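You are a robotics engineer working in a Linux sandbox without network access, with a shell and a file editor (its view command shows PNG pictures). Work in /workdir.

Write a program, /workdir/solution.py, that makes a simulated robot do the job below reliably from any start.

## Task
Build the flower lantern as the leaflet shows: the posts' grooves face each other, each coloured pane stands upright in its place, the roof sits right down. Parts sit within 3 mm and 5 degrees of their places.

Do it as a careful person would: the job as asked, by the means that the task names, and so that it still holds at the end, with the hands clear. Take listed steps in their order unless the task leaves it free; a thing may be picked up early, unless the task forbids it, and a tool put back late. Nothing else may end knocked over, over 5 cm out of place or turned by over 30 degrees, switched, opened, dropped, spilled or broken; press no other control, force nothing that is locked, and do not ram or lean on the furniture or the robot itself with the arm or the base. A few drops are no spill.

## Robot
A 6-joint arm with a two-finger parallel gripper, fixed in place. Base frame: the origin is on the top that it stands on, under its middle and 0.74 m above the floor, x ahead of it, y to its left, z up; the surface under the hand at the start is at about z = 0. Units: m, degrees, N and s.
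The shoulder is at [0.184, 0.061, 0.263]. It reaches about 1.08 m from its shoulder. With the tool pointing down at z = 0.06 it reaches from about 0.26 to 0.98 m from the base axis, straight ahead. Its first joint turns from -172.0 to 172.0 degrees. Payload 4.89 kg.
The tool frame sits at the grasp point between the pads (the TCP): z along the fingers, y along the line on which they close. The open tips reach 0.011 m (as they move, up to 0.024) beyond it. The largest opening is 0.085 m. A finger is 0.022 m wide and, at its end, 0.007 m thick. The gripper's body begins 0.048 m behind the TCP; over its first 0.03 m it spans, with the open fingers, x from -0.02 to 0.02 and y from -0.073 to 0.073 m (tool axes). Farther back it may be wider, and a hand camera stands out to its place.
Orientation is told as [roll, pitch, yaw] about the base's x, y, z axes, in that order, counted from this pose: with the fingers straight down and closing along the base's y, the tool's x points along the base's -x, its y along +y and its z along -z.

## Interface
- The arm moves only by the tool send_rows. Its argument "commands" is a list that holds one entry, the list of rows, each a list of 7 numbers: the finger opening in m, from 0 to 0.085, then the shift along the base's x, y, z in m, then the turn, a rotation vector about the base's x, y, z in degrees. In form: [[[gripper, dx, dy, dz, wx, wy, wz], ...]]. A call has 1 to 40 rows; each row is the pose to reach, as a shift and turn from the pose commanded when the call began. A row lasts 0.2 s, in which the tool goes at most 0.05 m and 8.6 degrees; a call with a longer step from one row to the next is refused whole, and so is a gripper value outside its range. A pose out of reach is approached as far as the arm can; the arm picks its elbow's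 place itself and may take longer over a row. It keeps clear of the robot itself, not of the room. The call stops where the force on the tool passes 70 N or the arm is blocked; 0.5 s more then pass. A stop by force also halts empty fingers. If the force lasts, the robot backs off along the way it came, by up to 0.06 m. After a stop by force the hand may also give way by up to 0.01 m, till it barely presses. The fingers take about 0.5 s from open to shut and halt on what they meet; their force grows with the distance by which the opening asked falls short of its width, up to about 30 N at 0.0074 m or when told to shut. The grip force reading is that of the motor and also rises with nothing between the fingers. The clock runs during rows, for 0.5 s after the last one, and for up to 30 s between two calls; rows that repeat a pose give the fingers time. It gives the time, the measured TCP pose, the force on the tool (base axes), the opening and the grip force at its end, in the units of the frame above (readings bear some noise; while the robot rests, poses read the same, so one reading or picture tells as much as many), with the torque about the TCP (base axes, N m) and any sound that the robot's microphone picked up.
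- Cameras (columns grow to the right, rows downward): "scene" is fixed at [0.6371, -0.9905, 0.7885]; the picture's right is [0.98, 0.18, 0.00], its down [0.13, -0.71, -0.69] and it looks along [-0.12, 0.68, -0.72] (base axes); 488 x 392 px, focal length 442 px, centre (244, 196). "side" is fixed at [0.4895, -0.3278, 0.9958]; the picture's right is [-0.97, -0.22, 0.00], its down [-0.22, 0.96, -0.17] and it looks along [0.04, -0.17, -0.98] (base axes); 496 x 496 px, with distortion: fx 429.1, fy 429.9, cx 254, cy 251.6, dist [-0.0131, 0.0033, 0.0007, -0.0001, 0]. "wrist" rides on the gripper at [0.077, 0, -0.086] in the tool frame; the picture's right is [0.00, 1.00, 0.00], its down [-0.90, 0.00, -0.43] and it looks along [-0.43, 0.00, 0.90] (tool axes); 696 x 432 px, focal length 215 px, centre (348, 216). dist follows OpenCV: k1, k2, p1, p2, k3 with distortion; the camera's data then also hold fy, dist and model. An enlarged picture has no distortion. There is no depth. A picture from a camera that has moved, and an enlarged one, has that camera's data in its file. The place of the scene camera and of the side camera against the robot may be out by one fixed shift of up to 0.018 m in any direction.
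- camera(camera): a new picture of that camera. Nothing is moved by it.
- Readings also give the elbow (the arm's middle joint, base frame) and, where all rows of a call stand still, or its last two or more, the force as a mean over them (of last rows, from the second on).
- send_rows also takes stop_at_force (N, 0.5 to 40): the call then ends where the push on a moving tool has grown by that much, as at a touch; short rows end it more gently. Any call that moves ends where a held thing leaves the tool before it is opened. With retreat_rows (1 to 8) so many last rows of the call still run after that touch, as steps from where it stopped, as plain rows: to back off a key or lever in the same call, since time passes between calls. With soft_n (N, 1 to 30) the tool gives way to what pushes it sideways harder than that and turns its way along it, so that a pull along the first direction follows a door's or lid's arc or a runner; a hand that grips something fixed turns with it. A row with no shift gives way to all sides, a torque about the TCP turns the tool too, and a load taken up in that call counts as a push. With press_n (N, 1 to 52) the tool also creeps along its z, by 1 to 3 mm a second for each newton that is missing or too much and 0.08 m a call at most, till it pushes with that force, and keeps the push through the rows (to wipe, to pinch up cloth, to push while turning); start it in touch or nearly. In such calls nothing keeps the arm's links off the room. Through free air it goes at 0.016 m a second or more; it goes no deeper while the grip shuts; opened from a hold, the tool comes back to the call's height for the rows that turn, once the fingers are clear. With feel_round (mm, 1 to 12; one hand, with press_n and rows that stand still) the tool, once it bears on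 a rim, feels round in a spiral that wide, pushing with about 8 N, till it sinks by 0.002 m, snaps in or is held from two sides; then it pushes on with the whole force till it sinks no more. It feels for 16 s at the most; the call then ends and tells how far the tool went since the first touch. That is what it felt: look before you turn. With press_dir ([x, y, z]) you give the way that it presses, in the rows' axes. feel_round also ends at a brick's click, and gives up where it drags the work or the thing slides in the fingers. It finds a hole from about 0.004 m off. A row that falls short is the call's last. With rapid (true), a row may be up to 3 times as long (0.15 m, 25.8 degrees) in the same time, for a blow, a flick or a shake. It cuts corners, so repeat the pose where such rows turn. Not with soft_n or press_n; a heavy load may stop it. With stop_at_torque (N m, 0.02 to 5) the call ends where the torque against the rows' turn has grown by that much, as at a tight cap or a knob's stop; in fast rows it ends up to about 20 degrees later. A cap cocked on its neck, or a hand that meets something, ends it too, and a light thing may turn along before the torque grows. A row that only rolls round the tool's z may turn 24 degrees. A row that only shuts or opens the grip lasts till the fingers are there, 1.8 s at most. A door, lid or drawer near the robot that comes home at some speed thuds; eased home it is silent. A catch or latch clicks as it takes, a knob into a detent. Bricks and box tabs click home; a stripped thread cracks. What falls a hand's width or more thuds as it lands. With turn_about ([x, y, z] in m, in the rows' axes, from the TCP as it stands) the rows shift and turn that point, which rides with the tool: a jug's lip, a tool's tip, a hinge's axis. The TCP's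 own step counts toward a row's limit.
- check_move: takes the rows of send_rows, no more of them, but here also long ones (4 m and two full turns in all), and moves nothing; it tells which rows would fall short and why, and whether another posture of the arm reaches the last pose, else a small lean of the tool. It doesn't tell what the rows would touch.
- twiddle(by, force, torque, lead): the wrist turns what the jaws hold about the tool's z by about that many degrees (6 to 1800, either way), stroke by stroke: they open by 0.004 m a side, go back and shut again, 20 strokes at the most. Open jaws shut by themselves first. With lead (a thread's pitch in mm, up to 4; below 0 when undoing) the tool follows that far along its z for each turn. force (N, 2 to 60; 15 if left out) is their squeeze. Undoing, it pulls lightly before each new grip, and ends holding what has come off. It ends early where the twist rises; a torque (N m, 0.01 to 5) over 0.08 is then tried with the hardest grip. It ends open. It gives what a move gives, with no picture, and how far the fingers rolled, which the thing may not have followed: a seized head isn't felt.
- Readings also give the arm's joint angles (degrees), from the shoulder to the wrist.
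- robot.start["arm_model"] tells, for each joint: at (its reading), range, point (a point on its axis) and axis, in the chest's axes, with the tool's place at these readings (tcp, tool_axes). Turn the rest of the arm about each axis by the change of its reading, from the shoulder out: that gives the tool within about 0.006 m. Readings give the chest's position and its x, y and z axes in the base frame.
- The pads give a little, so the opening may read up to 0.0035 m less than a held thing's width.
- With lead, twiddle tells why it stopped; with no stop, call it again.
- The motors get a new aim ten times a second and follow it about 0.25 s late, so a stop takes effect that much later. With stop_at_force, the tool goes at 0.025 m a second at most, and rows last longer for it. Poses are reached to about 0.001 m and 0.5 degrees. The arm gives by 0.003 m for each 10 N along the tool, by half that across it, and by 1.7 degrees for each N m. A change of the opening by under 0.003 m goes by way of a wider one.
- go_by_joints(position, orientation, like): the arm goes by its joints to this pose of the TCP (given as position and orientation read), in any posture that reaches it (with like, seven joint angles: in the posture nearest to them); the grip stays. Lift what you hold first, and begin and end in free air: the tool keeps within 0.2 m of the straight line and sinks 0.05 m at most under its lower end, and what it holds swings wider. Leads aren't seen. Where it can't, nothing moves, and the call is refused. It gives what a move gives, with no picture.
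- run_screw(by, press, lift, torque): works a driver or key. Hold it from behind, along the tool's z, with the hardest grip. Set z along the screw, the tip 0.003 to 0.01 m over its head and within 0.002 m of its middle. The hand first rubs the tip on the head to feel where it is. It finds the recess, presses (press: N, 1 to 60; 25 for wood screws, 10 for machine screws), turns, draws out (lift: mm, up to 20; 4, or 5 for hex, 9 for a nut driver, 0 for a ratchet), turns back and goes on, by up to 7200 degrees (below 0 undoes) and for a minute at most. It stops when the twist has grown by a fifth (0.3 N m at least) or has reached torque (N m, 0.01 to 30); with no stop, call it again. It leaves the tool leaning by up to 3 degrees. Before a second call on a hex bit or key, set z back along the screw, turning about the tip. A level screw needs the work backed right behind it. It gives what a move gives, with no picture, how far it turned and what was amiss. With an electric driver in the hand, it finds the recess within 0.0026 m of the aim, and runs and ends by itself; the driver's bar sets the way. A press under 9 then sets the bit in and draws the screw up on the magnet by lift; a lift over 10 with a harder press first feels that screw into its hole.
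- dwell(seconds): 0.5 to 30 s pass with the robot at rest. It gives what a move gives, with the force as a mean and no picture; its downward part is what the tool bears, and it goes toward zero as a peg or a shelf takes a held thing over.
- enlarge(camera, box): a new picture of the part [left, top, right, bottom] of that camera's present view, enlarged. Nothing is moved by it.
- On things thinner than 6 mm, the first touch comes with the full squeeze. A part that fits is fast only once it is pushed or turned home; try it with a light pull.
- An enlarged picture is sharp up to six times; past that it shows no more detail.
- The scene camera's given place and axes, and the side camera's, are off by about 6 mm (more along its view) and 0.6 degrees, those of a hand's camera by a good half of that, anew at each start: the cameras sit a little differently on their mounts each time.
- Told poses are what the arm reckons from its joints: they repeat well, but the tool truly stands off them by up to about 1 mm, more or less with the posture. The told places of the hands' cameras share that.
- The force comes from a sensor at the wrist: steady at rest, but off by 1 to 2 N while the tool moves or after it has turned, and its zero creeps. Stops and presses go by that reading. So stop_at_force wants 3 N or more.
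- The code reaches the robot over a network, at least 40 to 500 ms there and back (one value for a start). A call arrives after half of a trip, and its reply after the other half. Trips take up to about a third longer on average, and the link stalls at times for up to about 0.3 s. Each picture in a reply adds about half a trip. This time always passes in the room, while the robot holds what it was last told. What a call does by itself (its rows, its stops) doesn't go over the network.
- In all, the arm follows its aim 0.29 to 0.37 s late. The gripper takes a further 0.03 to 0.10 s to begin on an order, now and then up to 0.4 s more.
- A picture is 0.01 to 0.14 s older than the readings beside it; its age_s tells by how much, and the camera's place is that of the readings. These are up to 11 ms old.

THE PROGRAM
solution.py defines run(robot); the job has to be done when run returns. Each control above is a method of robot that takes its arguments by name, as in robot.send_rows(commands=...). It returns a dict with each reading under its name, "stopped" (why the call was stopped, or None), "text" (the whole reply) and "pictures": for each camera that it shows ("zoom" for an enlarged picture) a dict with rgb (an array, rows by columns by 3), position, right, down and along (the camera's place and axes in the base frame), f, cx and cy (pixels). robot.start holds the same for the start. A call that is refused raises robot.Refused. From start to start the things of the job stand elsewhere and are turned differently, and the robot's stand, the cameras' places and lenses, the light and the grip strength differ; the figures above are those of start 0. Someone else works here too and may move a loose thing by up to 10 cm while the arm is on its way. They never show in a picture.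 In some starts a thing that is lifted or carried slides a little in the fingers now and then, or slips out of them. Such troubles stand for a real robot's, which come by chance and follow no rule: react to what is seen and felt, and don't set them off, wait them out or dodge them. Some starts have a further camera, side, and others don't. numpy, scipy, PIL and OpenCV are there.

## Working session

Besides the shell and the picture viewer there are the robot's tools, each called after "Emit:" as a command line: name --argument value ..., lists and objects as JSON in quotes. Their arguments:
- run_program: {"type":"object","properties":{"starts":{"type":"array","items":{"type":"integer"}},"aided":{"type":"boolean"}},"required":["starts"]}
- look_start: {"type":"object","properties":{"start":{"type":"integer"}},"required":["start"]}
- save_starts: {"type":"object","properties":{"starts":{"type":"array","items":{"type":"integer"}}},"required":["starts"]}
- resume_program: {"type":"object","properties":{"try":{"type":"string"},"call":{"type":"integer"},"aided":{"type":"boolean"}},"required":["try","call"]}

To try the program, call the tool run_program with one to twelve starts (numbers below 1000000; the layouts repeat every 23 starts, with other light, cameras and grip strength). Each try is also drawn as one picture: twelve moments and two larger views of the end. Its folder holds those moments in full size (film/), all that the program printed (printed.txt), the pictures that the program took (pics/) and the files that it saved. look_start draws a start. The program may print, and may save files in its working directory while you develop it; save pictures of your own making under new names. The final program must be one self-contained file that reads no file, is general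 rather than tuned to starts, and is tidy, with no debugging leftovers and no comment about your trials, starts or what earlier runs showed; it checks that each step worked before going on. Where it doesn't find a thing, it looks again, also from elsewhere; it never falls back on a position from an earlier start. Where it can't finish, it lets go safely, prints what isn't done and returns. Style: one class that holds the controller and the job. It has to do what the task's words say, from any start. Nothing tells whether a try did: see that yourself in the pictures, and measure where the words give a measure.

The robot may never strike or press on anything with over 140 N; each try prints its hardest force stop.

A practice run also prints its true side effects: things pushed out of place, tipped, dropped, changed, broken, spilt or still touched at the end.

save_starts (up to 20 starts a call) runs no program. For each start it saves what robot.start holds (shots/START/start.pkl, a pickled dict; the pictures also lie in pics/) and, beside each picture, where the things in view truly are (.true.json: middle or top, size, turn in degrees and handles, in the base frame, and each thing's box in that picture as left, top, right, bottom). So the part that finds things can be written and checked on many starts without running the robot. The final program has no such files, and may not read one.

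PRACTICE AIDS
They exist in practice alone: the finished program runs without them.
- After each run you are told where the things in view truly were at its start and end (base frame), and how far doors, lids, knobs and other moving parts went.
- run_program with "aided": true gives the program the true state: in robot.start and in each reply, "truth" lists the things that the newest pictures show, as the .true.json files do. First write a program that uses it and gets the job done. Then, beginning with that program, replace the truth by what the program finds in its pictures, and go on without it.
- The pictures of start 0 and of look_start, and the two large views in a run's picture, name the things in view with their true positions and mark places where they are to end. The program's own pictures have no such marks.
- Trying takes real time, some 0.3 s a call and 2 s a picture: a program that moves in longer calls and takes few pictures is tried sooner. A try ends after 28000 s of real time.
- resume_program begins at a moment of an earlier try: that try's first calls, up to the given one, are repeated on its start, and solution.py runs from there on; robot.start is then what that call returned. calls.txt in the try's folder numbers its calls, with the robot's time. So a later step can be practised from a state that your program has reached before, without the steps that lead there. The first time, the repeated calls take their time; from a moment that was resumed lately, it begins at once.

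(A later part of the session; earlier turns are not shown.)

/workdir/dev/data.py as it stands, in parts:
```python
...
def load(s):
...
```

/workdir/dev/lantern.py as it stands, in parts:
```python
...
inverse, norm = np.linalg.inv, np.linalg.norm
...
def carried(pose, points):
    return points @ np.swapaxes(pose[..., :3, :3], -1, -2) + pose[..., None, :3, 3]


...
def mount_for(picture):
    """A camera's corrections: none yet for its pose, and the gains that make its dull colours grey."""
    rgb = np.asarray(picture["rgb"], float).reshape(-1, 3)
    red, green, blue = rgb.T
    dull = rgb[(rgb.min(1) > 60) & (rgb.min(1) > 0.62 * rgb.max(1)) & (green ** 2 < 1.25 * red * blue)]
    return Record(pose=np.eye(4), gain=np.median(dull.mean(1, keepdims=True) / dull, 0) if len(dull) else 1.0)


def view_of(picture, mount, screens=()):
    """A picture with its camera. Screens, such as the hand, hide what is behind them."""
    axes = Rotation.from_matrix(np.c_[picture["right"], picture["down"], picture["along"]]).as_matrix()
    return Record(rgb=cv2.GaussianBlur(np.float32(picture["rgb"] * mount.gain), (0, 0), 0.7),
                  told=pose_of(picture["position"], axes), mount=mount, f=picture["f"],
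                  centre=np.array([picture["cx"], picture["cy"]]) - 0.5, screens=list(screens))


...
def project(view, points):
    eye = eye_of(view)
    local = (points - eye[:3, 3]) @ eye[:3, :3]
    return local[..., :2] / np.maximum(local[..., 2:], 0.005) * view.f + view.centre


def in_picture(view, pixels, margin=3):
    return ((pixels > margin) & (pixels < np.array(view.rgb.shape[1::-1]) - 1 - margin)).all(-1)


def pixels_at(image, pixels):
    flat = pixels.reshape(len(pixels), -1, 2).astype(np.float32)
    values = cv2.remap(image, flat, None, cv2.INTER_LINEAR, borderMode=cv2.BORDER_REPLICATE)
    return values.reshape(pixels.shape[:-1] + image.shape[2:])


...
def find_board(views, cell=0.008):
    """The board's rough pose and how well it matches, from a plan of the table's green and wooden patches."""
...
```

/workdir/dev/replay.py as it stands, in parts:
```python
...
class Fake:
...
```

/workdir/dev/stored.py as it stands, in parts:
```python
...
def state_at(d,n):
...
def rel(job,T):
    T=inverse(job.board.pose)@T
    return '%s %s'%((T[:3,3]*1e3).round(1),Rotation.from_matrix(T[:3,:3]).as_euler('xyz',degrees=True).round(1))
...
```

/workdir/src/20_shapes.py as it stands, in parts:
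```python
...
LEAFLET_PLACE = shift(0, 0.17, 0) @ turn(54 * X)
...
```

```bash
cd /workdir && cat src/30_vision.py src/40_search.py; cat build.py; ls dev runs 2>/dev/null | head -80
```

```text
# ---------------------------------------------------------------- fitting models to pictures

def mount_for(picture):
    """A camera's corrections: none yet for its pose, and the gains that make its dull colours grey."""
    rgb = np.asarray(picture["rgb"], float).reshape(-1, 3)
    red, green, blue = rgb.T
    dull = rgb[(rgb.min(1) > 60) & (rgb.min(1) > 0.62 * rgb.max(1)) & (green ** 2 < 1.25 * red * blue)]
    return Record(pose=np.eye(4), gain=np.median(dull.mean(1, keepdims=True) / dull, 0) if len(dull) else 1.0)


def view_of(picture, mount, screens=()):
    """A picture with its camera. Screens, such as the hand, hide what is behind them."""
    axes = Rotation.from_matrix(np.c_[picture["right"], picture["down"], picture["along"]]).as_matrix()
    return Record(rgb=cv2.GaussianBlur(np.float32(picture["rgb"] * mount.gain), (0, 0), 0.7),
                  told=pose_of(picture["position"], axes), mount=mount, f=picture["f"],
                  centre=np.array([picture["cx"], picture["cy"]]) - 0.5, screens=list(screens))


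def eye_of(view):
    return view.told @ view.mount.pose


def project(view, points):
    eye = eye_of(view)
    local = (points - eye[:3, 3]) @ eye[:3, :3]
    return local[..., :2] / np.maximum(local[..., 2:], 0.005) * view.f + view.centre


def in_picture(view, pixels, margin=3):
    return ((pixels > margin) & (pixels < np.array(view.rgb.shape[1::-1]) - 1 - margin)).all(-1)


def pixels_at(image, pixels):
    flat = pixels.reshape(len(pixels), -1, 2).astype(np.float32)
    values = cv2.remap(image, flat, None, cv2.INTER_LINEAR, borderMode=cv2.BORDER_REPLICATE)
    return values.reshape(pixels.shape[:-1] + image.shape[2:])


def in_sight(view, points, things):
    """Which points are in the picture with none of the things in front of them."""
    free = in_picture(view, project(view, points))
    for thing in [*things, *view.screens]:
        back = inverse(thing.pose)
        eye = (back @ eye_of(view))[:3, 3]
        rays = carried(back, points[free]) - eye
        clear = np.ones(len(rays), bool)
        for walls in thing.shape.walls:
            slope = rays @ walls[:, :3].T + 1e-12
            cut = -(walls[:, :3] @ eye + walls[:, 3] + 0.4 * MM) / slope
            enter = np.where(slope < 0, cut, 0).max(1, initial=0)
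            clear &= (enter <= 0) | (enter > np.where(slope > 0, cut, 1).min(1, initial=1))
        free[free] = clear
    return free


def outline(view, thing, things):
    """Points on those edges of a thing that show in a view, and the edges' directions."""
    shape = thing.shape
    sight = unit((inverse(thing.pose) @ eye_of(view))[:3, 3] - shape.points)
    facing = np.sort([(sight * shape.left).sum(1), (sight * shape.right).sum(1)], axis=0)
    shows = (facing[0] <= 0) & (facing[1] > 0) | shape.sharp & (facing[0] > 0.12)
    points, along = carried(thing.pose, shape.points[shows]), shape.along[shows] @ thing.pose[:3, :3].T
    free = in_sight(view, points, things)
    return points[free], along[free]


def edges_near(view, pixels, across, reach, keep=6):
    """Offsets and strengths of the strongest edges that cross short lines through the pixels."""
    steps = np.arange(-np.ceil(reach.max()) - 2, np.ceil(reach.max()) + 3)
    sideways = np.array([-1.5, 0, 1.5])[:, None] * (across[:, ::-1] * [1, -1])[:, None, None]
    strips = pixels_at(view.rgb, (pixels[:, None] + steps[:, None] * across[:, None])[:, :, None] + sideways)
    profile = strips.mean(2)
    slope = norm(profile[:, 2:] - profile[:, :-2], axis=2) / 2
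    skew = norm(strips[:, 2:-2, 2] - strips[:, 2:-2, 0], axis=2) / 3
    before, here, after = slope[:, :-2], slope[:, 1:-1], slope[:, 2:]
    offset = steps[2:-2] + 0.5 * (before - after) / np.minimum(before - 2 * here + after, -1e-6)
    peak = (here >= before) & (here > after) & (np.abs(steps[2:-2]) <= reach[:, None])
    contrast = np.where(peak, np.maximum(here - 1.5 * skew, 0), 0)
    best = np.argsort(-contrast, axis=1)[:, :keep]
    contrast = np.take_along_axis(contrast, best, 1)
    return np.take_along_axis(offset * peak, best, 1), contrast ** 2 / (contrast ** 2 + 3.0 ** 2)


def freedom(things, spread, pivot=None):
    """Things that a fit may move together about a pivot, with the doubt of their pose in its axes."""
    return Record(things=things, spread=spread, pivot=things[0].pose if pivot is None else pivot,
                  poses=[thing.pose for thing in things], move=np.eye(4))


def edge_evidence(views, subjects, freedoms, things, span):
    """For each visible edge point: nearby image edges, and how its pixel moves with every freedom."""
    parts = []
    for view, thing in itertools.product(views, subjects):
        points, along = outline(view, thing, things)
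        if len(points) == 0:
            continue
        eye, pixels = eye_of(view), project(view, points)
        across = unit(project(view, points + 1e-4 * along) - pixels)[:, ::-1] * [1, -1]
        scale = view.f / ((points - eye[:3, 3]) @ eye[:3, 2])
        pull = scale[:, None] * np.c_[across, -(across * (pixels - view.centre)).sum(1) / view.f] @ eye[:3, :3].T
        slopes = []
        for free in freedoms:
            sign, pivot = any(thing is other for other in free.things), free.move @ free.pivot
            if free.things[0] is view.mount:
                sign, pivot = -1, eye
            twist = np.cross(points - pivot[:3, 3], pull)
            slopes.append(sign * np.c_[pull @ pivot[:3, :3], twist @ pivot[:3, :3]] * free.spread)
        slopes, blur = np.hstack(slopes), np.hypot(0.7, 0.25 * MM * scale)
        reach = np.minimum(span * norm(slopes, axis=1) + 3 * blur, 80)
        parts.append((slopes, blur, *edges_near(view, pixels, across, reach)))
    return [np.concatenate(column) for column in zip(*parts)]


def fit(views, subjects, freedoms, things, tries=40):
    """Moves the freedoms until the subjects' edges lie on edges of the pictures.

    Gives the share of the subjects' visible edge points that found one."""
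    random, state = np.random.default_rng(0), np.zeros(6 * len(freedoms))
    for width, count in ((1.0, tries), (0.3, tries // 4 + 1), (0.05, 1)):
        evidence = edge_evidence(views, subjects, freedoms, things, 3 * width)
        if not evidence:
            return 0.0
        slopes, blur, offsets, strengths = evidence
        steps = width * random.normal(size=(count, len(state))) * (np.arange(count) > 0)[:, None]
        for share in (0.5, 0.35, 0.25, 0.15, 0.1, 0.05, 0, 0, 0):
            loose = np.maximum(blur, share * width * norm(slopes, axis=1))
            misses = offsets - (steps @ slopes.T)[..., None]
            votes = strengths * np.exp(-0.5 * np.minimum((misses / loose[:, None]) ** 2, 50))
            trust = 1 / (votes.sum(2) + 0.15) / loose ** 2
            stiffness = (slopes.T * (votes.sum(2) * trust)[:, None]) @ slopes + 3 * np.eye(len(state))
            force = ((votes * misses).sum(2) * trust) @ slopes - 3 * (state + steps)
            steps = steps + np.linalg.solve(stiffness, force[..., None])[..., 0]
        best = np.argmax(votes.max(2).sum(1) - 1.5 * ((state + steps) ** 2).sum(1))
        state = state + steps[best]
        for free, change in zip(freedoms, state.reshape(-1, 6)):
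            change = change * free.spread
            free.move = free.pivot @ shift(*change[:3]) @ turn(np.degrees(change[3:])) @ inverse(free.pivot)
            for thing, pose in zip(free.things, free.poses):
                thing.pose = free.move @ pose
    return votes[best].max(1).sum() / (len(slopes) + 5)


# ---------------------------------------------------------------- finding things

def tinted(rgb, colour):
    hue, saturation, value = cv2.split(cv2.cvtColor(np.float32(rgb / 255), cv2.COLOR_RGB2HSV))
    first, last, palest, deepest, darkest = COLOURS[colour]
    match = ((hue - first) % 360 < last - first) & (saturation > palest) & (saturation < deepest) & (value > darkest)
    return match | (colour == "cream") & (value > 0.93) & (saturation < 0.1)


def colour_share(views, thing, others):
    """How much of the thing's visible skin has the thing's colour."""
    points = carried(thing.pose, thing.shape.skin)
    hits = [tinted(pixels_at(view.rgb, project(view, points)[:, None]), thing.colour)[in_sight(view, points, others)]
            for view in views]
    return np.concatenate(hits).sum() / (sum(map(len, hits)) + 5)


def leaf_height(views, pane, others):
    """The summed heights of the dark leaves in a pane's print; they belong below its middle."""
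    spots = block(np.arange(-30, 31), (0,), np.arange(-48, 49)) * MM
    points, total = carried(pane.pose, spots), 0
    for view in views:
        rgb = pixels_at(view.rgb, project(view, points)[:, None])[:, 0]
        leaf = (rgb.max(1) < 0.55 * np.median(rgb.max(1))) & (rgb[:, 1] > 0.97 * rgb.max(1))
        total += spots[leaf & in_sight(view, points, others), 2].sum()
    return total


def find_board(views, cell=0.008):
    """The board's rough pose and how well it matches, from a plan of the table's green and wooden patches."""
    steps = np.arange(-1.1, 1.1, cell)
    plan = np.zeros((len(steps), len(steps), 3), np.float32)
    points = np.stack([*np.meshgrid(steps, steps), np.full(plan.shape[:2], 0.015)], -1)
    for view in views:
        rgb = pixels_at(view.rgb, project(view, points))
        mat, wood = tinted(rgb, "mat"), tinted(rgb, "wood")
        grey = (rgb.min(2) > 70) & (rgb.min(2) > 0.88 * rgb.max(2))
        plan += np.dstack([mat, wood, grey]) * in_sight(view, points.reshape(-1, 3), []).reshape(*plan.shape[:2], 1)
    near = np.arange(-46, 47) * cell
    patch = np.stack([*np.meshgrid(near, near), np.zeros((len(near), len(near)))], -1)
    best = (-np.inf, None)
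    for angle in range(0, 360, 3):
        local = patch @ turn(angle * Z)[:3, :3]
        board, wider, fittings = ((np.abs(local[:, :, None] - shape.middles) < shape.halves + grow)[..., :2].all(3).any(2)
                                  for shape, grow in ((BOARD, 0), (BOARD, 0.03), (FITTINGS, 0)))
        wanted = np.float32(np.dstack([2.0 * (board & ~fittings) - wider, fittings, 0.3 * wider - board]))
        _, score, _, (column, row) = cv2.minMaxLoc(cv2.matchTemplate(plan, wanted, cv2.TM_CCORR))
        if score / board.sum() > best[0]:
            best = score / board.sum(), shift(steps[column] - near[0], steps[row] - near[0]) @ turn(angle * Z)
    return best


def clues(view, thing, others):
    """Pixel distances to the thing's colour, and to edges of eight directions, that the others don't account for."""
    tint = cv2.morphologyEx(np.uint8(tinted(view.rgb, thing.colour)), cv2.MORPH_OPEN, np.ones((2, 2)))
    edges = cv2.Canny(np.uint8(view.rgb.clip(0, 255)), 25, 50, L2gradient=True) & cv2.dilate(tint, np.ones((7, 7)))
    for other in others:
        if other.colour:
            lines = project(view, carried(other.pose, other.shape.lines))
            cv2.polylines(edges, list(np.int32(lines.round())), False, 0, 3)
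        if other.colour == thing.colour:
            for solid in other.shape.solids:
                rim = cv2.convexHull(np.int32(project(view, carried(other.pose, solid)).round()))
                cv2.polylines(cv2.fillConvexPoly(tint, rim, 0), [rim], True, 0, 4)
    dx, dy = cv2.Sobel(view.rgb, -1, 1, 0), cv2.Sobel(view.rgb, -1, 0, 1)
    heading = np.arctan2(-2 * (dx * dy).sum(2), (dy ** 2 - dx ** 2).sum(2)) * 4 / np.pi
    masks = [(edges > 0) & (np.abs((heading - k + 4) % 8 - 4) < 1) for k in range(8)] + [tint > 0]
    distances = np.stack([cv2.distanceTransform(np.uint8(~mask), cv2.DIST_L2, 3) for mask in masks])
    distances[:, [0, -1]] = distances[:, :, [0, -1]] = np.inf
    return distances


def likeness(views, maps, shape, poses, slack):
    """A quick score, from 0 to 1, of many poses at once; slack is the miss in pixels that still counts."""
    pick = np.random.default_rng(0).permutation(len(shape.points))[:90 if shape.sharp.any() else 250]
    points, along, left, right = (np.float32(a[pick].T) for a in (shape.points, shape.along, shape.left, shape.right))
    skin = np.float32(shape.skin[::len(shape.skin) // 30].T)
    total = np.zeros(len(poses))
    for view, distances in zip(views, maps):
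        local = np.float32(inverse(eye_of(view)) @ poses)
        axes, origin = local[:, :3, :3], local[:, :3, 3:]

        def nearness(spots, layer):
            column, row = (np.clip(spots[:, k] / spots[:, 2] * view.f + view.centre[k] + 0.5, 0,
                                   distances.shape[2 - k] - 1).astype(int) for k in (0, 1))
            return np.maximum(1 - distances[layer, row, column] / slack, 0)

        eye = -(axes * origin).sum(1)
        first, second = eye @ left > (points * left).sum(0), eye @ right > (points * right).sum(0)
        shows = (first ^ second) | first & shape.sharp[pick]
        spots, ways = axes @ points + origin, axes @ along
        flat = ways[:, :2] * spots[:, 2:] - spots[:, :2] * ways[:, 2:]
        heading = np.rint(np.arctan2(flat[:, 1], flat[:, 0]) * (8 / np.pi)).astype(int) % 8
        total += 0.65 * (nearness(spots, heading) * shows).sum(1) / (shows.sum(1) + 1)
        total += 0.35 * nearness(axes @ skin + origin, 8).mean(1)
    return total / len(views)


def marked_spots(views, maps, spots, others):
    """Those spots at which most views show a clue; each is given once more for every view that shows the colour."""
    votes = 0
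    for view, distances in zip(views, maps):
        pixels = project(view, spots)
        inside = in_picture(view, pixels)
        column, row = np.int32(pixels.round() * inside[:, None]).T
        votes = votes + (inside & (np.stack([distances.min(0), distances[8]])[:, row, column] < 1.5))
    spots = spots.repeat((votes[0] >= max(2, len(views) - 1)) * (1 + votes[1] ** 2), axis=0)
    return spots[sum(in_sight(view, spots + 0.005 * Z, others) for view in views) >= 2]


def fittest(poses, scores, count):
    """The best poses, counting it against each that many better ones stand near it."""
    order = np.argsort(-scores)[:5 * count]
    places = poses[order, :3, 3]
    crowd = np.tril(norm(places - places[:, None], axis=2) < 0.04).sum(1)
    return poses[order[np.argsort(0.3 * crowd / count - scores[order])[:count]]]


def likely_poses(views, thing, others, solids, middle, seed, count=16000):
    """Distinct poses outside the solids, best first, bred from random ones that touch a marked spot."""
    def merit(some, slack):
        depth = -gaps(some[:, None] @ pose_of(shape.middles[:1]), shape.halves[:1], solids, 0)[:, 0]
        return likeness(views, maps, shape, some, slack) - 8 * np.maximum(depth - 0.008, 0)

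    random, shape = np.random.default_rng(seed), thing.shape
    maps = [clues(view, thing, others) for view in views]
    spots = np.c_[middle[:2] + random.uniform(-0.42, 0.42, (600000, 2)), 0.18 * random.random(600000) ** 1.7]
    spots = marked_spots(views, maps, spots, others)
    if len(spots) == 0:
        return []
    poses = turn(random.uniform(0, 360, (count, 1)) * Z) @ np.array(thing.rests)[random.integers(len(thing.rests), size=count)]
    poses = turn(random.normal(size=(count, 3)) * random.choice([0, 0, 10, 25, 60], (count, 1))) @ poses
    touching = shape.skin[random.integers(len(shape.skin), size=count)]
    poses[:, :3, 3] = spots[random.integers(len(spots), size=count)] - (poses[:, :3, :3] @ touching[..., None])[..., 0]
    scores = np.concatenate([merit(some, 12) for some in np.array_split(poses, 8)])
    size = norm(shape.points, axis=1).max()
    for step, keep in zip(np.geomspace(8, 0.8, 12), np.geomspace(300, 30, 12).astype(int)):
        poses, brood = fittest(poses, scores, keep), 3000 // keep
        moves = random.normal(size=(keep, brood, 6)) * (random.random((keep, brood, 6)) < 0.5) * step * MM
        moves[:, 0] = 0
        moves[..., 3:] /= np.sqrt((shape.skin ** 2).sum(1).mean() - (shape.skin ** 2).mean(0))
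        moves = moves.reshape(-1, 6)
        young = poses.repeat(brood, 0) @ pose_of(moves[:, :3]) @ turn(np.degrees(moves[:, 3:]))
        marks = merit(young, 2.5 + step).reshape(keep, brood)
        poses, scores = young[marks.argmax(1) + brood * np.arange(keep)], marks.max(1)
    distinct = []
    for pose in fittest(poses, scores, len(poses)):
        if all(norm(pose[:3, 3] - other[:3, 3]) + size * norm(np.cross(pose[:3, 2], other[:3, 2])) > 0.008
               for other in distinct):
            distinct.append(pose)
    return distinct[:6]

import glob,sys
src=''.join(open(f).read() for f in sorted(glob.glob('/workdir/src/*.py'))).rstrip()+'\n'
open('/workdir/dev/lantern.py','w').write(src)
if len(sys.argv)>1:
    extra=''.join('\n\n'+open(f'/workdir/dev/{a}.py').read() for a in sys.argv[1:] if a!='final')
    open('/workdir/solution.py','w').write(src+extra)
dev:
colours.py
core.py
dA.py
dB.py
data.py
drops.py
ed.py
evsearch.py
harness.py
holds.py
lantern.py
meas.py
mkresume.py
mksearch.py
pics.py
recheck.py
replay.py
resume.py
s1.pkl
show.py
stats.py
stored.py
tune.py
world.py

runs:
003_start2
004_start2
005_start0
006_start0
007_start101
007_start102
007_start103
007_start104
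007_start105
007_start106
007_start108
007_start109
007_start110
007_start111
007_start112
007_start113
008_start0
010_start276
010_start279
010_start282
010_start283
010_start284
010_start285
010_start286
010_start287
010_start290
010_start291
010_start295
010_start297
011_start299
011_start305
011_start311
011_start313
011_start314
011_start318
013_start283
013_start287
013_start313
013_start314
014_start322
014_start323
014_start324
014_start326
016_start322
016_start323
016_start324
016_start326
017_start322
018_start322
019_start326
020_start326
021_start326
022_start330
```

Emit:
look_start --start 330

```text
time: 0.0
position: [0.5522, 0.0938, 0.3238]
orientation: [-0.1, 0.0, 0.0]
ft_force: [0.0, 0.0, 0.0]
ft_torque: [0.0, 0.0, 0.0]
gripper_width: 0.0853
grasp_force: 0.1
joint angles: [-4.7, 1.4, 0.0, 106.7, 108.1, 90.1, -4.7]
elbow: [0.0708, 0.0061, 0.688]
chest position: [-0.0, -0.0, 0.2631]
chest axes: [[1.0, 0.0, 0.0], [0.0, 1.0, 0.0], [0.0, 0.0, 1.0]]
pictures: runs/023_start330/pics/000_scene.png, runs/023_start330/pics/000_wrist.png, runs/023_start330/pics/000_side.png
```

```bash
cd /workdir && cat dev/harness.py; cat dev/stored.py; cat dev/drops.py dev/dA.py dev/dB.py; ls shots | tr '\n' ' '; cat > /tmp/s.py <<'E'
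import pickle,glob
import numpy as np
r=[]
for f in glob.glob('shots/*/start.pkl'):
    s=pickle.load(open(f,'rb'))
    r.append((round(s['joint angles'][0] if 'joint angles' in s else s['joint_angles'][0],1),f.split('/')[1],np.round(s['position'],3).tolist(),s['orientation']))
for x in sorted(r): print(x)
E
python /tmp/s.py
```

```text
# ---- practice harness (never part of the final program)
import sys, os, pickle, traceback, time, functools
np.set_printoptions(precision=2,suppress=True,linewidth=200)
def pstr(T): return '%s %s'%((T[:3,3]*1e3).round(1),Rotation.from_matrix(T[:3,:3]).as_euler('xyz',degrees=True).round(1))
class Spy:
    def __init__(s,r): s.r=r; s.start=r.start; s.Refused=r.Refused; s.n=0; s.f=open('calls.pkl','wb'); s.dump('start',{},r.start)
    def dump(s,name,kw,rep):
        rep=dict(rep); rep['pictures']={k:dict(v,rgb=cv2.imencode('.png',np.asarray(v['rgb']))[1]) for k,v in rep.get('pictures',{}).items()}
        pickle.dump((name,kw,rep),s.f); s.f.flush()
    def __getattr__(s,name):
        def call(**kw):
            rep=getattr(s.r,name)(**kw); s.n+=1; s.dump(name,kw,rep)
            if rep.get('stopped') or 'out of reach' in rep['text'] or 'heard' in rep['text']:
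                print('   #%d'%s.n,str(rep.get('stopped'))[:60],[l[:80] for l in rep['text'].split('\n') if 'reach' in l or 'heard' in l],rep.get('position'),rep.get('time'))
            return rep
        return call
def traced():
    B=LanternBuilder
    def rel(s,T): return pstr(inverse(s.board.pose)@T)
    def wrap(name,say):
        f=getattr(B,name,None)
        if f is None: return
        @functools.wraps(f)
        def g(s,*a,**k):
            t=time.process_time(); r=f(s,*a,**k)
            try: text=say(s,r,*a)
            except Exception as e: text='(log error %r)'%e
            if text and not (name=='plan_from' and a[1] is not a[0].pose): print('#%d %s'%(s.robot.n,name),text,'(%.0fs)'%(time.process_time()-t) if time.process_time()-t>3 else '',flush=True)
            return r
        setattr(B,name,g)
    wrap('locate_board',lambda s,r:pstr(s.board.pose))
    wrap('calibrate',lambda s,r,*a:'mount '+pstr(s.mount.pose)+' board '+pstr(s.board.pose)+' %.2f'%LAST[0])
    wrap('guesses',lambda s,r,t,*a:t.name+' %d '%len(r)+' | '.join(rel(s,p) for p in r[:2]))
    wrap('recognise',lambda s,r,t,*a:'%s %s %s %s'%(t.name,r,rel(s,t.pose),np.array(SC[-9 if t.kind=='post' and abs(t.pose[2,2])<.9 else -5 if t.kind=='post' else -1:])))
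    wrap('still_there',lambda s,r,t,*a:'%s %s %s'%(t.name,rel(s,t.pose),np.array(SC[-2:])))
    wrap('plan_from',lambda s,r,t,*a:'%s cost %.1f w %.3f rooms %s pick %s to %s %s lean %.0f'%(t.name,r.cost,r.width,np.array(r.rooms)*1e3,stance_of(t.pose@r.grip)[[3,4,6]].round(),r.anchor.name,pstr(r.place),norm(stance_of(r.anchor.pose@r.place@r.grip)[3:6])) if r else None)
    wrap('pick',lambda s,r,t,p:'%s w %.4f grip %s'%(t.name,s.width,pstr(inverse(s.grip@DOWN))))
    wrap('check_hold',lambda s,r,p,*a:'%.2f %.2f grip %s off %s'%(ALL[-13],max(ALL[-12:]),pstr(inverse(s.grip@DOWN)),pstr(inverse(p.anchor.pose@p.place)@s.held.pose)))
    wrap('put',lambda s,r,t,p,*a:'%s off %s'%(t.name,pstr(inverse(p.anchor.pose@p.place)@t.pose)))
    wrap('has_stayed',lambda s,r,t,*a:None if LAST[0]>.45 else '%s %s %.2f'%(t.name,r,LAST[0]))
    wrap('sits_right',lambda s,r,t,p:'%s %s %s off %s base %s'%(t.name,r,np.array(SC[-2:]),pstr(inverse(s.base.pose@t.place)@t.pose),rel(s,s.base.pose)))
    wrap('stem_height',lambda s,r,*a:r)
    wrap('drag',lambda s,r,t,*a:'%s %s'%(t.name,rel(s,t.pose)))
    wrap('plan_drag',lambda s,r,t,*a:'%s %s'%(rel(s,r[0]@DOWN),r[1][:3,3]@s.board.pose[:3,:3]*1e3))
    LAST=[None];SC=[];ALL=[]
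    f0=fit
    def fit2(*a,**k): LAST[0]=f0(*a,**k); ALL.append(LAST[0]); return LAST[0]
    globals()['fit']=fit2
    m0=B.measure
    def m2(*a,**k): SC.append(m0(*a,**k)); return SC[-1]
    B.measure=m2
SETUP=[]
def run(robot):
    out=sys.stdout; sys.stdout=open('log.txt','w'); traced()
    try:
        job=LanternBuilder(Spy(robot))
        for f in SETUP: f(job)
        job.build()
    except Exception: traceback.print_exc(file=sys.stdout)
    print('cpu %.0f'%time.process_time())
    sys.stdout.close(); sys.stdout=out
    print(''.join(l for l in open('log.txt') if l[0] not in '# ')[-160:])
"""state_at(run, n): the job of a recorded run (its own solution.py) stopped after call n, rebuilt with the current source"""
import io,contextlib,glob,pickle,os
import replay as RP
from lantern import *
import lantern as L
def state_at(d,n):
    d=sorted(glob.glob('/workdir/runs/*'+d))[-1];cache='/tmp/st_%s_%d.pkl'%(os.path.basename(d),n)
    if not os.path.exists(cache):
        G={};exec(open(d+'/solution.py').read(),G)
        job=G['LanternBuilder'](RP.Fake(d,n))
        for f in G['SETUP']: f(job)
        try:
            with contextlib.redirect_stdout(io.StringIO()): job.build()
        except RP.End as e: pass
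        T=[dict(name=t.name,pose=t.pose,colour=t.colour,kind=t.kind,lost=t.lost,fitted=t.fitted,haunts=t.haunts,place=getattr(t,'place',None),order=[i for i,p in enumerate(job.parts) if p is t]) for t in job.things]
        pickle.dump((T,job.mount.pose,job.mount.gain,job.tool,job.aim,job.width),open(cache,'wb'))
    T,mp,mg,tool,aim,width=pickle.load(open(cache,'rb'))
    job=LanternBuilder(RP.Fake(d));job.robot.n=n
    S={'board':BOARD,'stand, rack and rail':FITTINGS,'table':TABLE,'wall':WALL,'leaflet':LEAFLET};P={}
    for t in T:
        x=job.add(t['name'],t['pose'],t['colour'],None,t['kind']) if t['kind'] else [r for r in job.room if r.name==t['name']][0];x.pose=t['pose'];x.lost,x.fitted,x.haunts,x.place=t['lost'],t['fitted'],t['haunts'],t['place']
        if t['order']: P[t['order'][0]]=x
        if t['name'] in('board','base'): setattr(job,t['name'],x)
    job.parts=[P[k] for k in sorted(P)];job.mount=Record(pose=mp,gain=mg);job.tool,job.aim,job.width=tool,aim,width
    return job
def views_at(job,ns):
    out=[];c=job.robot.c
    for n in ns:
        k=n
        while 'position' not in c[k][2]: k-=1
        job.read(c[k][2]);out.append(job.hand_view(list(c[n][2]['pictures'].values())[0]))
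    return out
def rel(job,T):
    T=inverse(job.board.pose)@T
    return '%s %s'%((T[:3,3]*1e3).round(1),Rotation.from_matrix(T[:3,:3]).as_euler('xyz',degrees=True).round(1))
np.set_printoptions(precision=2,suppress=True,linewidth=200)
# ---- practice only: drops parts on purpose at a random moment of the carry
def dropper(job):
    rng=np.random.default_rng(int(abs(sum(job.robot.start['position']))*1e4)+SEED)
    send0,put0,work0=job.send,job.put,job.work_on
    st=Record(armed=False)
    def put(part,plan):
        st.armed=part.kind in DROP and not getattr(part,'dropped',False) and rng.random()<DROP[part.kind]
        part.dropped=True
        return put0(part,plan)
    def send(poses,**o):
        if st.armed and job.held:
            st.armed=False;k=rng.integers(1,min(len(poses),30)+1);part=job.held
            P=np.concatenate([poses,[poses[-1]]*3])[:k+2]
            rows=np.c_[np.r_[np.zeros(k),[job.width+.012]*2],P[:,:3,3]-job.aim[:3,3],turn_between(job.aim,P)]
            job.read(job.robot.send_rows(commands=[rows.tolist()]));job.aim=P[-1]
            print('#%d DROP'%job.robot.n,part.name,k,len(poses),pstr(inverse(job.board.pose)@part.pose))
            part.lost,job.held=True,None
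            raise RuntimeError('dropped')
        return send0(poses,**o)
    def work(part):
        try:
            if part.tries>7: raise LookupError('too many tries')
            work0(part)
        except LookupError as e:
            print('SKIP',part.name,e);job.withdraw();job.parts=without(job.parts,part)
            if part.kind=='post': job.parts=[p for p in job.parts if p.kind not in('pane',)]
    job.send,job.put,job.work_on=send,put,work
SETUP.append(dropper)
DROP=dict(candle=1,post=1,roof=1);SEED=0
DROP=dict(pane=1);SEED=0
0 1 10 107 11 12 121 13 130 14 144 15 153 16 167 17 176 18 19 190 199 2 20 21 213 22 222 236 245 29 3 38 4 5 52 6 61 7 75 8 84 9 98 (-105.3, '222', [0.028, -0.626, 0.261], [0.0, -0.1, -0.1])
(-105.2, '7', [0.053, -0.537, 0.364], [0.0, 0.0, -0.1])
(-103.1, '22', [0.098, -0.425, 0.276], [0.0, 0.0, -0.1])
(-99.1, '3', [0.096, -0.624, 0.331], [0.0, 0.0, -0.1])
(-98.4, '15', [0.114, -0.556, 0.329], [0.0, 0.0, 0.0])
(-90.4, '20', [0.191, -0.422, 0.323], [0.0, 0.0, 0.0])
(-88.8, '10', [0.204, -0.465, 0.334], [0.0, 0.0, 0.0])
(-86.3, '2', [0.228, -0.52, 0.356], [0.0, 0.0, 0.0])
(-86.3, '61', [0.231, -0.572, 0.259], [-0.1, 0.0, 0.0])
(-84.3, '130', [0.234, -0.399, 0.264], [0.0, 0.0, -0.1])
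(-79.0, '153', [0.3, -0.532, 0.357], [0.0, 0.0, 0.0])
(-78.8, '213', [0.304, -0.541, 0.308], [0.0, -0.1, -0.1])
(-78.4, '6', [0.276, -0.385, 0.321], [-0.1, 0.0, 0.0])
(-78.3, '190', [0.307, -0.532, 0.256], [0.2, 0.0, -0.1])
(-78.1, '17', [0.279, -0.39, 0.3], [0.0, 0.0, 0.0])
(-77.5, '107', [0.291, -0.423, 0.36], [0.0, 0.1, -0.1])
(-77.0, '21', [0.293, -0.412, 0.358], [0.0, 0.0, 0.0])
(-76.6, '4', [0.299, -0.426, 0.271], [0.0, 0.0, 0.0])
(-71.8, '16', [0.352, -0.459, 0.301], [0.0, 0.0, 0.0])
(-67.9, '199', [0.373, -0.416, 0.33], [-0.1, 0.1, 0.1])
(-65.1, '121', [0.38, -0.372, 0.298], [0.0, 0.0, 0.0])
(-65.0, '12', [0.351, -0.308, 0.271], [0.1, 0.1, 0.0])
(-63.9, '0', [0.386, -0.361, 0.299], [-0.1, -0.1, 0.0])
(-62.9, '176', [0.354, -0.28, 0.284], [0.2, 0.1, -0.1])
(-59.1, '5', [0.416, -0.333, 0.321], [0.0, -0.1, 0.0])
(-59.0, '18', [0.418, -0.336, 0.292], [0.0, 0.0, 0.0])
(-57.2, '245', [0.443, -0.347, 0.274], [0.0, 0.0, 0.0])
(-57.1, '167', [0.382, -0.253, 0.299], [-0.1, 0.0, 0.0])
(-54.4, '8', [0.506, -0.392, 0.269], [0.0, 0.0, 0.0])
(-49.5, '38', [0.472, -0.276, 0.355], [0.1, 0.0, 0.0])
(-44.8, '13', [0.488, -0.237, 0.339], [0.0, 0.0, 0.0])
(-37.9, '11', [0.44, -0.126, 0.27], [0.0, 0.1, 0.0])
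(-35.6, '84', [0.54, -0.179, 0.311], [0.0, 0.0, 0.0])
(-35.3, '19', [0.54, -0.176, 0.357], [0.0, 0.0, 0.0])
(-34.4, '1', [0.604, -0.21, 0.279], [-0.1, -0.1, -0.1])
(-30.8, '75', [0.614, -0.175, 0.27], [-0.1, 0.1, 0.1])
(-22.5, '144', [0.457, -0.02, 0.33], [0.0, -0.1, 0.0])
(-19.2, '98', [0.442, 0.009, 0.287], [0.0, 0.0, -0.1])
(-16.9, '9', [0.474, 0.014, 0.362], [0.1, 0.0, 0.0])
(-12.7, '14', [0.512, 0.036, 0.334], [0.0, 0.0, 0.0])
(-12.1, '29', [0.447, 0.054, 0.287], [0.0, 0.0, 0.0])
(-8.9, '52', [0.492, 0.068, 0.3], [0.0, 0.0, 0.0])
(-6.8, '236', [0.472, 0.086, 0.322], [0.0, 0.0, -0.1])
```

View /workdir/runs/023_start330/pics/000_scene.png

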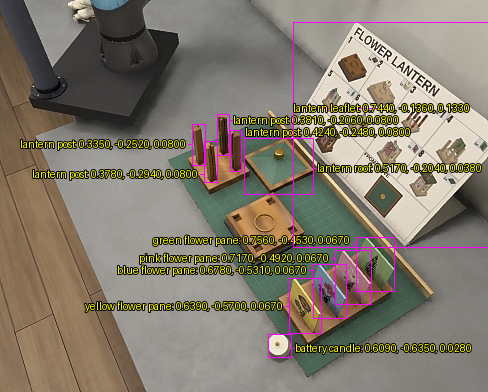

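View /workdir/runs/023_start330/pics/000_wrist.png

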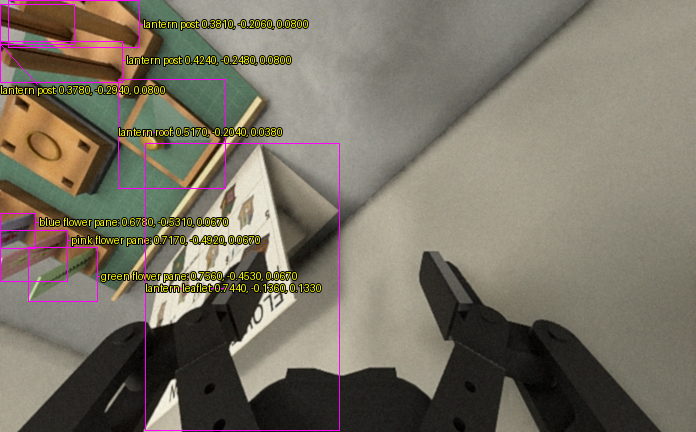

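```bash
cd /workdir && cat runs/022_start330/log.txt; ls runs/022_start330 runs/022_start330/* | head -30; cat > /tmp/s.py <<'E'
from stored import *
import json
c=json.load(open('/workdir/runs/023_start330/pics/000_wrist.json'))
print(c)
job=state_at('022_start330',1)
print(job.board.pose)
def ground(u,v):
    d=np.array(c['right'])*(u-c['cx'])/c['f']+np.array(c['down'])*(v-c['cy'])/c['f']+np.array(c['along'])
    p=np.array(c['position']);return p-d*p[2]/d[2]
for uv in ((340,210),(460,110),(590,0)):
    g=ground(*uv);print(g,carried(inverse(job.board.pose),g[None])*1e3)
print(rel(job,job.tool))
E
./p /tmp/s.py
```

```text
Not done, because there is no clear way. Still to be fitted: all parts.
cpu 2
runs/022_start330/calls.pkl
runs/022_start330/calls.txt
runs/022_start330/film.png
runs/022_start330/log.txt
runs/022_start330/printed.txt
runs/022_start330/solution.py

runs/022_start330:
calls.pkl
calls.txt
film
film.png
log.txt
pics
printed.txt
solution.py

runs/022_start330/film:
00_0s.png
01_0s.png
02_0s.png
03_0s.png
04_0s.png
05_0s.png
06_3s.png
07_3s.png
08_3s.png
09_3s.png
10_3s.png
11_3s.png
{'position': [0.4753, 0.0941, 0.4098], 'right': [-0.0007, 1.0, -0.0008], 'down': [0.9029, 0.001, 0.4297], 'along': [0.4297, -0.0005, -0.9029], 'f': 215.2, 'cx': 348.0, 'cy': 216.0, 'age_s': 0.024}Traceback (most recent call last):
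  File "/tmp/s.py", line 5, in <module>
    job=state_at('022_start330',1)
  File "/workdir/dev/stored.py", line 16, in state_at
    pickle.dump((T,job.mount.pose,job.mount.gain,job.tool,job.aim,job.width),open(cache,'wb'))
                   ^^^^^^^^^^^^^^
AttributeError: 'NoneType' object has no attribute 'pose'
```

```bash
cd /workdir && cat dev/replay.py; cat > /tmp/s.py <<'E'
from stored import *
import json
c=json.load(open('/workdir/runs/023_start330/pics/000_wrist.json'))
r=RP.Fake('/workdir/runs/022_start330')
views=[view_of(p,mount_for(p)) for p in r.start['pictures'].values()]
s,B=find_board(views);print(s,B)
def ground(u,v):
    d=np.array(c['right'])*(u-c['cx'])/c['f']+np.array(c['down'])*(v-c['cy'])/c['f']+np.array(c['along'])
    p=np.array(c['position']);return p-d*p[2]/d[2]
for uv in ((340,210),(460,110),(590,0)):
    g=ground(*uv);print(g,carried(inverse(B),g[None])*1e3)
print(carried(inverse(B),np.array([r.start['position']])))
import pickle,glob
for f in glob.glob('shots/*/start.pkl'):
    s=pickle.load(open(f,'rb'))
    views=[view_of(p,mount_for(p)) for p in s['pictures'].values()]
    sc,B=find_board(views)
    print(f.split('/')[1],round(sc,2),B[:2,3],(carried(inverse(B),np.array([s['position'],[0,0,0]]))*1e3).round().tolist())
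E
./p /tmp/s.py
```

```text
"""replay.py RUN_DIR [extra]: runs the current source against the recorded replies (pictures come as recorded)."""
import sys,os,pickle,cv2,numpy as np
def calls(d):
    f=open(d+'/calls.pkl','rb');out=[]
    while True:
        try: n,k,r=pickle.load(f)
        except Exception: return out
        for v in r['pictures'].values(): v['rgb']=cv2.imdecode(v['rgb'],1)
        out.append((n,k,r))
class End(BaseException): pass
class Fake:
    class Refused(Exception): pass
    def __init__(s,d,stop=10**9): s.c=calls(d); s.start=s.c[0][2]; s.n=0; s.stop=stop
    def __getattr__(s,name):
        def call(**kw):
            s.n+=1
            if s.n>=len(s.c) or s.n>s.stop or s.c[s.n][0]!=name: raise End('diverged/ended at %d'%s.n)
            return s.c[s.n][2]
        return call
def replay(d,stop=10**9,extra=(),quiet=False):
    G={}
    exec(compile(open('/workdir/dev/lantern.py').read(),'/workdir/dev/lantern.py','exec'),G)
    for e in ('harness',*extra): exec(open(f'/workdir/dev/{e}.py').read(),G)
    if not quiet: G['traced']()
    job=G['LanternBuilder'](Fake(d,stop))
    for f in G['SETUP']: f(job)
    try: job.build()
    except End as e: print(e)
    return job,G
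if __name__=='__main__': replay(sys.argv[1],extra=sys.argv[2:])
1.9768235716852318 [[ 0.71  0.71  0.    0.56]
 [-0.71  0.71  0.   -0.36]
 [ 0.    0.    1.    0.  ]
 [ 0.    0.    0.    1.  ]]
[0.66 0.08 0.  ] [[-235.25  377.4     0.  ]]
[0.47 0.29 0.  ] [[-514.34  392.2     0.  ]]
[0.33 0.44 0.  ] [[-722.68  401.35    0.  ]]
[[-0.32  0.32  0.32]]
3 1.76 [ 0.52 -0.46] [[-187.0, -419.0, 331.0], [-696.0, -45.0, 0.0]]
84 2.02 [ 0.53 -0.46] [[-193.0, 204.0, 311.0], [-701.0, -51.0, 0.0]]
75 1.72 [ 0.6 -0.4] [[-149.0, 164.0, 270.0], [-707.0, -147.0, 0.0]]
245 1.81 [ 0.54 -0.45] [[-143.0, 6.0, 274.0], [-701.0, -62.0, 0.0]]
176 1.91 [ 0.52 -0.46] [[-247.0, 7.0, 284.0], [-696.0, -45.0, 0.0]]
190 1.83 [ 0.6  -0.39] [[-102.0, -306.0, 256.0], [-696.0, -147.0, 0.0]]
8 1.85 [ 0.56 -0.36] [[-16.0, -67.0, 269.0], [-651.0, -147.0, 0.0]]
5 1.93 [ 0.53 -0.46] [[-172.0, 8.0, 321.0], [-701.0, -51.0, 0.0]]
17 1.81 [ 0.52 -0.46] [[-223.0, -124.0, 300.0], [-696.0, -45.0, 0.0]]
98 1.96 [ 0.6  -0.39] [[-396.0, 166.0, 287.0], [-701.0, -153.0, 0.0]]
213 1.93 [ 0.6  -0.39] [[-98.0, -315.0, 308.0], [-696.0, -147.0, 0.0]]
21 1.93 [ 0.56 -0.36] [[-152.0, -231.0, 358.0], [-651.0, -147.0, 0.0]]
9 1.93 [ 0.53 -0.46] [[-376.0, 295.0, 362.0], [-701.0, -51.0, 0.0]]
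2 1.77 [ 0.49 -0.49] [[-167.0, -207.0, 356.0], [-696.0, -0.0, 0.0]]
11 1.88 [ 0.53 -0.53] [[-353.0, 222.0, 270.0], [-752.0, -0.0, 0.0]]
13 1.98 [ 0.6  -0.32] [[-138.0, -26.0, 339.0], [-651.0, -204.0, 0.0]]
144 2.05 [ 0.6  -0.39] [[-359.0, 162.0, 330.0], [-696.0, -147.0, 0.0]]
6 1.83 [ 0.6  -0.39] [[-229.0, -224.0, 321.0], [-696.0, -147.0, 0.0]]
14 2.03 [ 0.6  -0.38] [[-353.0, 235.0, 334.0], [-690.0, -153.0, 0.0]]
19 1.91 [ 0.57 -0.49] [[-246.0, 201.0, 357.0], [-752.0, -57.0, 0.0]]
130 1.81 [ 0.52 -0.45] [[-242.0, -168.0, 264.0], [-690.0, -51.0, 0.0]]
29 1.96 [ 0.61 -0.39] [[-429.0, 196.0, 287.0], [-707.0, -158.0, 0.0]]
199 1.82 [ 0.53 -0.46] [[-144.0, -81.0, 330.0], [-701.0, -51.0, 0.0]]
236 1.99 [ 0.6  -0.39] [[-428.0, 241.0, 322.0], [-701.0, -153.0, 0.0]]
52 2.04 [ 0.6  -0.39] [[-396.0, 249.0, 300.0], [-696.0, -147.0, 0.0]]
7 1.8 [ 0.48 -0.49] [[-273.0, -336.0, 364.0], [-690.0, 6.0, 0.0]]
0 1.93 [ 0.6  -0.39] [[-168.0, -129.0, 299.0], [-696.0, -147.0, 0.0]]
121 1.88 [ 0.6  -0.39] [[-164.0, -142.0, 298.0], [-696.0, -147.0, 0.0]]
167 1.92 [ 0.6  -0.39] [[-247.0, -55.0, 299.0], [-696.0, -147.0, 0.0]]
22 1.66 [ 0.57 -0.5 ] [[-388.0, -282.0, 276.0], [-758.0, -51.0, 0.0]]
222 1.43 [ 0.52 -0.45] [[-227.0, -474.0, 261.0], [-690.0, -51.0, 0.0]]
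20 1.91 [ 0.6  -0.39] [[-262.0, -311.0, 323.0], [-696.0, -147.0, 0.0]]
10 1.84 [ 0.53 -0.52] [[-274.0, -191.0, 334.0], [-747.0, -6.0, 0.0]]
18 1.88 [ 0.56 -0.42] [[-163.0, -44.0, 292.0], [-696.0, -102.0, 0.0]]
15 1.77 [ 0.53 -0.45] [[-223.0, -369.0, 329.0], [-696.0, -57.0, 0.0]]
12 1.74 [ 0.6  -0.38] [[-225.0, -122.0, 271.0], [-690.0, -153.0, 0.0]]
107 1.99 [ 0.53 -0.46] [[-196.0, -145.0, 360.0], [-701.0, -51.0, 0.0]]
16 1.76 [ 0.5  -0.49] [[-128.0, -82.0, 301.0], [-701.0, -6.0, 0.0]]
4 1.81 [ 0.57 -0.42] [[-189.0, -197.0, 271.0], [-701.0, -107.0, 0.0]]
38 1.97 [ 0.53 -0.46] [[-173.0, 88.0, 355.0], [-701.0, -51.0, 0.0]]
61 1.83 [ 0.52 -0.46] [[-127.0, -286.0, 259.0], [-696.0, -45.0, 0.0]]
1 1.82 [ 0.5 -0.5] [[-131.0, 279.0, 279.0], [-707.0, -0.0, 0.0]]
153 1.84 [ 0.53 -0.46] [[-113.0, -216.0, 357.0], [-701.0, -51.0, 0.0]]
```

```bash
cd /workdir && cat > /tmp/s.py <<'E'
from stored import *
import pickle,glob
for f in sorted(glob.glob('shots/*/start.pkl'),key=lambda f:int(f.split('/')[1]))[:23]:
    s=pickle.load(open(f,'rb'))
    views=[view_of(p,mount_for(p)) for p in s['pictures'].values()]
    sc,B=find_board(views)
    p=s['pictures']['scene'];e=np.array(p['position']);a=np.array(p['along']);w=e-a*e[2]/a[2]
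    print(f.split('/')[1],list(s['pictures']),w[:2],(carried(inverse(B),w[None])*1e3).round().tolist())
E
./p /tmp/s.py; cat dev/stats.py | head -40
```

```text
0 ['scene', 'wrist', 'side'] [ 0.5  -0.25] [[-165.0, 35.0, 0.0]]
1 ['scene', 'wrist', 'side'] [ 0.64 -0.57] [[146.0, 48.0, -0.0]]
2 ['scene', 'wrist', 'side'] [ 0.65 -0.57] [[167.0, 54.0, 0.0]]
3 ['scene', 'wrist', 'side'] [ 0.61 -0.54] [[117.0, 8.0, 0.0]]
4 ['scene', 'wrist', 'side'] [ 0.43 -0.28] [[-203.0, -0.0, 0.0]]
5 ['scene', 'wrist', 'side'] [ 0.41 -0.34] [[-166.0, -2.0, 0.0]]
6 ['scene', 'wrist', 'side'] [ 0.49 -0.22] [[-192.0, 40.0, 0.0]]
7 ['scene', 'wrist', 'side'] [ 0.35 -0.37] [[-180.0, -9.0, 0.0]]
8 ['scene', 'wrist', 'side'] [ 0.64 -0.4 ] [[88.0, 22.0, -0.0]]
9 ['scene', 'wrist', 'side'] [ 0.41 -0.37] [[-155.0, -21.0, -0.0]]
10 ['scene', 'wrist', 'side'] [ 0.39 -0.45] [[-151.0, -46.0, 0.0]]
11 ['scene', 'wrist', 'side'] [ 0.7  -0.51] [[101.0, 139.0, 0.0]]
12 ['scene', 'wrist', 'side'] [ 0.49 -0.2 ] [[-203.0, 55.0, 0.0]]
13 ['scene', 'wrist', 'side'] [ 0.46 -0.23] [[-165.0, -42.0, 0.0]]
14 ['scene', 'wrist', 'side'] [ 0.68 -0.43] [[99.0, 25.0, 0.0]]
15 ['scene', 'wrist', 'side'] [ 0.4  -0.38] [[-143.0, -38.0, 0.0]]
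16 ['scene', 'wrist', 'side'] [ 0.78 -0.57] [[251.0, 142.0, 0.0]]
17 ['scene', 'wrist', 'side'] [ 0.41 -0.32] [[-173.0, 18.0, 0.0]]
18 ['scene', 'wrist', 'side'] [ 0.46 -0.19] [[-239.0, 88.0, 0.0]]
19 ['scene', 'wrist', 'side'] [ 0.8  -0.49] [[161.0, 162.0, 0.0]]
20 ['scene', 'wrist', 'side'] [ 0.48 -0.29] [[-157.0, -12.0, 0.0]]
21 ['scene', 'wrist', 'side'] [ 0.44 -0.22] [[-186.0, 8.0, 0.0]]
22 ['scene', 'wrist', 'side'] [ 0.46 -0.38] [[-160.0, 4.0, 0.0]]
"""one line per run: per put the number of checks, the slide; least scores"""
import sys,glob,re
for d in sorted(glob.glob('/workdir/runs/%s*'%sys.argv[1])):
    L=open(d+'/log.txt').read().split('\n');out=[];n=0;base=1;still=1;sits=1;rec=1;g0=0;g=0;msgs=[]
    for l in L:
        w=l.split()
        f=[float(x) for x in re.findall(r'-?\d+\.\d*',l)]
        if len(w)<2: continue
        if w[1]=='pick': n=0;g0=f[3]
        elif w[1]=='check_hold':
            if n==0: base=min(base,f[0])
            n+=1;g=f[4]
        elif w[1]=='put': out.append('%s%d%s'%(w[2][0],n,'(%d)'%(g0-g) if abs(g0-g)>4 else ''))
        elif w[1]=='still_there': still=min(still,f[6])
        elif w[1]=='sits_right': sits=min(sits,max(f[:2])) if 'True' in l else sits; out+=['!'+w[2][0]]*('False' in l)
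        elif w[1]=='recognise' and 'True' in l: rec=min(rec,max(f[6:]))
        elif l[0] not in '# ' and w[0]!='cpu': out.append('<%s>'%l[:34])
    print(d[-6:].strip('start'),'base %.2f still %.2f sits %.2f rec %.2f'%(base,still,sits,rec),' '.join(out))
```

```bash
cd /workdir && cat dev/world.py dev/ed.py; cat p
```

```text
"""offline worlds from saved truth"""
import sys,glob,json,pickle;sys.path.insert(0,'/workdir/dev')
from show import *
def truth(s):
    out={}
    for f in sorted(glob.glob(f'/workdir/shots/{s}/pics/*.true.json')):
        for t in json.load(open(f))['things']: out[(t['name'],tuple(t['centre']))]=t
    return list(out.values())
class R0:
    Refused=KeyError
    start=dict(position=[.4,-.36,.3],orientation=[0,0,0],gripper_width=.085,ft_force=[0,0,0],ft_torque=[0,0,0])
def world(s,at=None):
    T=truth(s); g=lambda n:[t for t in T if n in t['name']]
    b=g('yellow')[0]; B=shift(*b['centre'][:2])@turn(-45*Z)@shift(-.205,.1)
    M=np.eye(4) if at is None else shift(*(np.array(at)-B[:2,3]))
    j=LanternBuilder(R0); B=M@B
    j.board=j.add('board',B,'mat',BOARD); j.add('fittings',B,'wood',FITTINGS); j.add('table',B,None,TABLE); j.add('wall',B,None,WALL); j.add('leaflet',B@LEAFLET_PLACE,'cream',LEAFLET)
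    j.posts=[j.add('post',B@p,'wood',kind='post') for p in STAND_SOCKETS]
    j.panes=[j.add(c+' pane',B@p,c,kind='pane') for c,p in zip(('yellow','blue','pink','green'),RACK_SLOTS)]
    j.base=j.add('base',B@shift(0,-.055,.043),'wood',kind='base')
    t=g('roof'); j.roof=j.add('roof',M@shift(*t[0]['centre'][:2],.023)@turn(t[0]['yaw']*Z) if t else B@shift(-.14,.072,.023),'wood',kind='roof')
    c=g('candle')
    j.candle=j.add('candle',M@shift(*c[0]['centre'][:2],c[0]['centre'][2]-.009),'cream',kind='candle') if c else None
    j.tilt=c[0]['tilt'] if c else None
    return j
import glob
def sub(path,a,b=None):
    if b is None: path,a,b='',path,a
    files=[path] if '/' in path else sorted(glob.glob('/workdir/src/*.py'))
    n=[open(f).read().count(a) for f in files]; assert sum(n)==1,(a,n)
    f=files[n.index(1)]; s=open(f).read(); open(f,'w').write(s.replace(a,b))
#!/bin/bash
OMP_NUM_THREADS=1 OPENBLAS_NUM_THREADS=1 PYTHONPATH=/workdir/dev:$PYTHONPATH exec python "$@"
```

```bash
cd /workdir && cat > /tmp/s.py <<'E'
from stored import *
import pickle,glob
# leaflet montage from the wrist overview pictures of recent runs
ims=[]
for f in sorted(glob.glob('shots/*/start.pkl'),key=lambda f:int(f.split('/')[1]))[:23]:
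    s=pickle.load(open(f,'rb'))
    views=[view_of(p,mount_for(p)) for p in s['pictures'].values()]
    sc,B=find_board(views)
    P=B@LEAFLET_PLACE
    g=np.stack([*np.meshgrid(np.linspace(-.29,.31,300),np.linspace(.35,0,175)),np.zeros((175,300))],-1)
    pts=carried(P,g.reshape(-1,3)).reshape(g.shape)
    v=max(views,key=lambda v:in_picture(v,project(v,pts)).mean())
    ims.append(pixels_at(v.rgb,project(v,pts)).clip(0,255).astype(np.uint8))
ims.append(ims[0]*0)
M=np.vstack([np.hstack(ims[k:k+4]) for k in range(0,24,4)])
cv2.imwrite('/tmp/a.png',M[...,::-1])
E
./p /tmp/s.py
```

```text
(no output)
```

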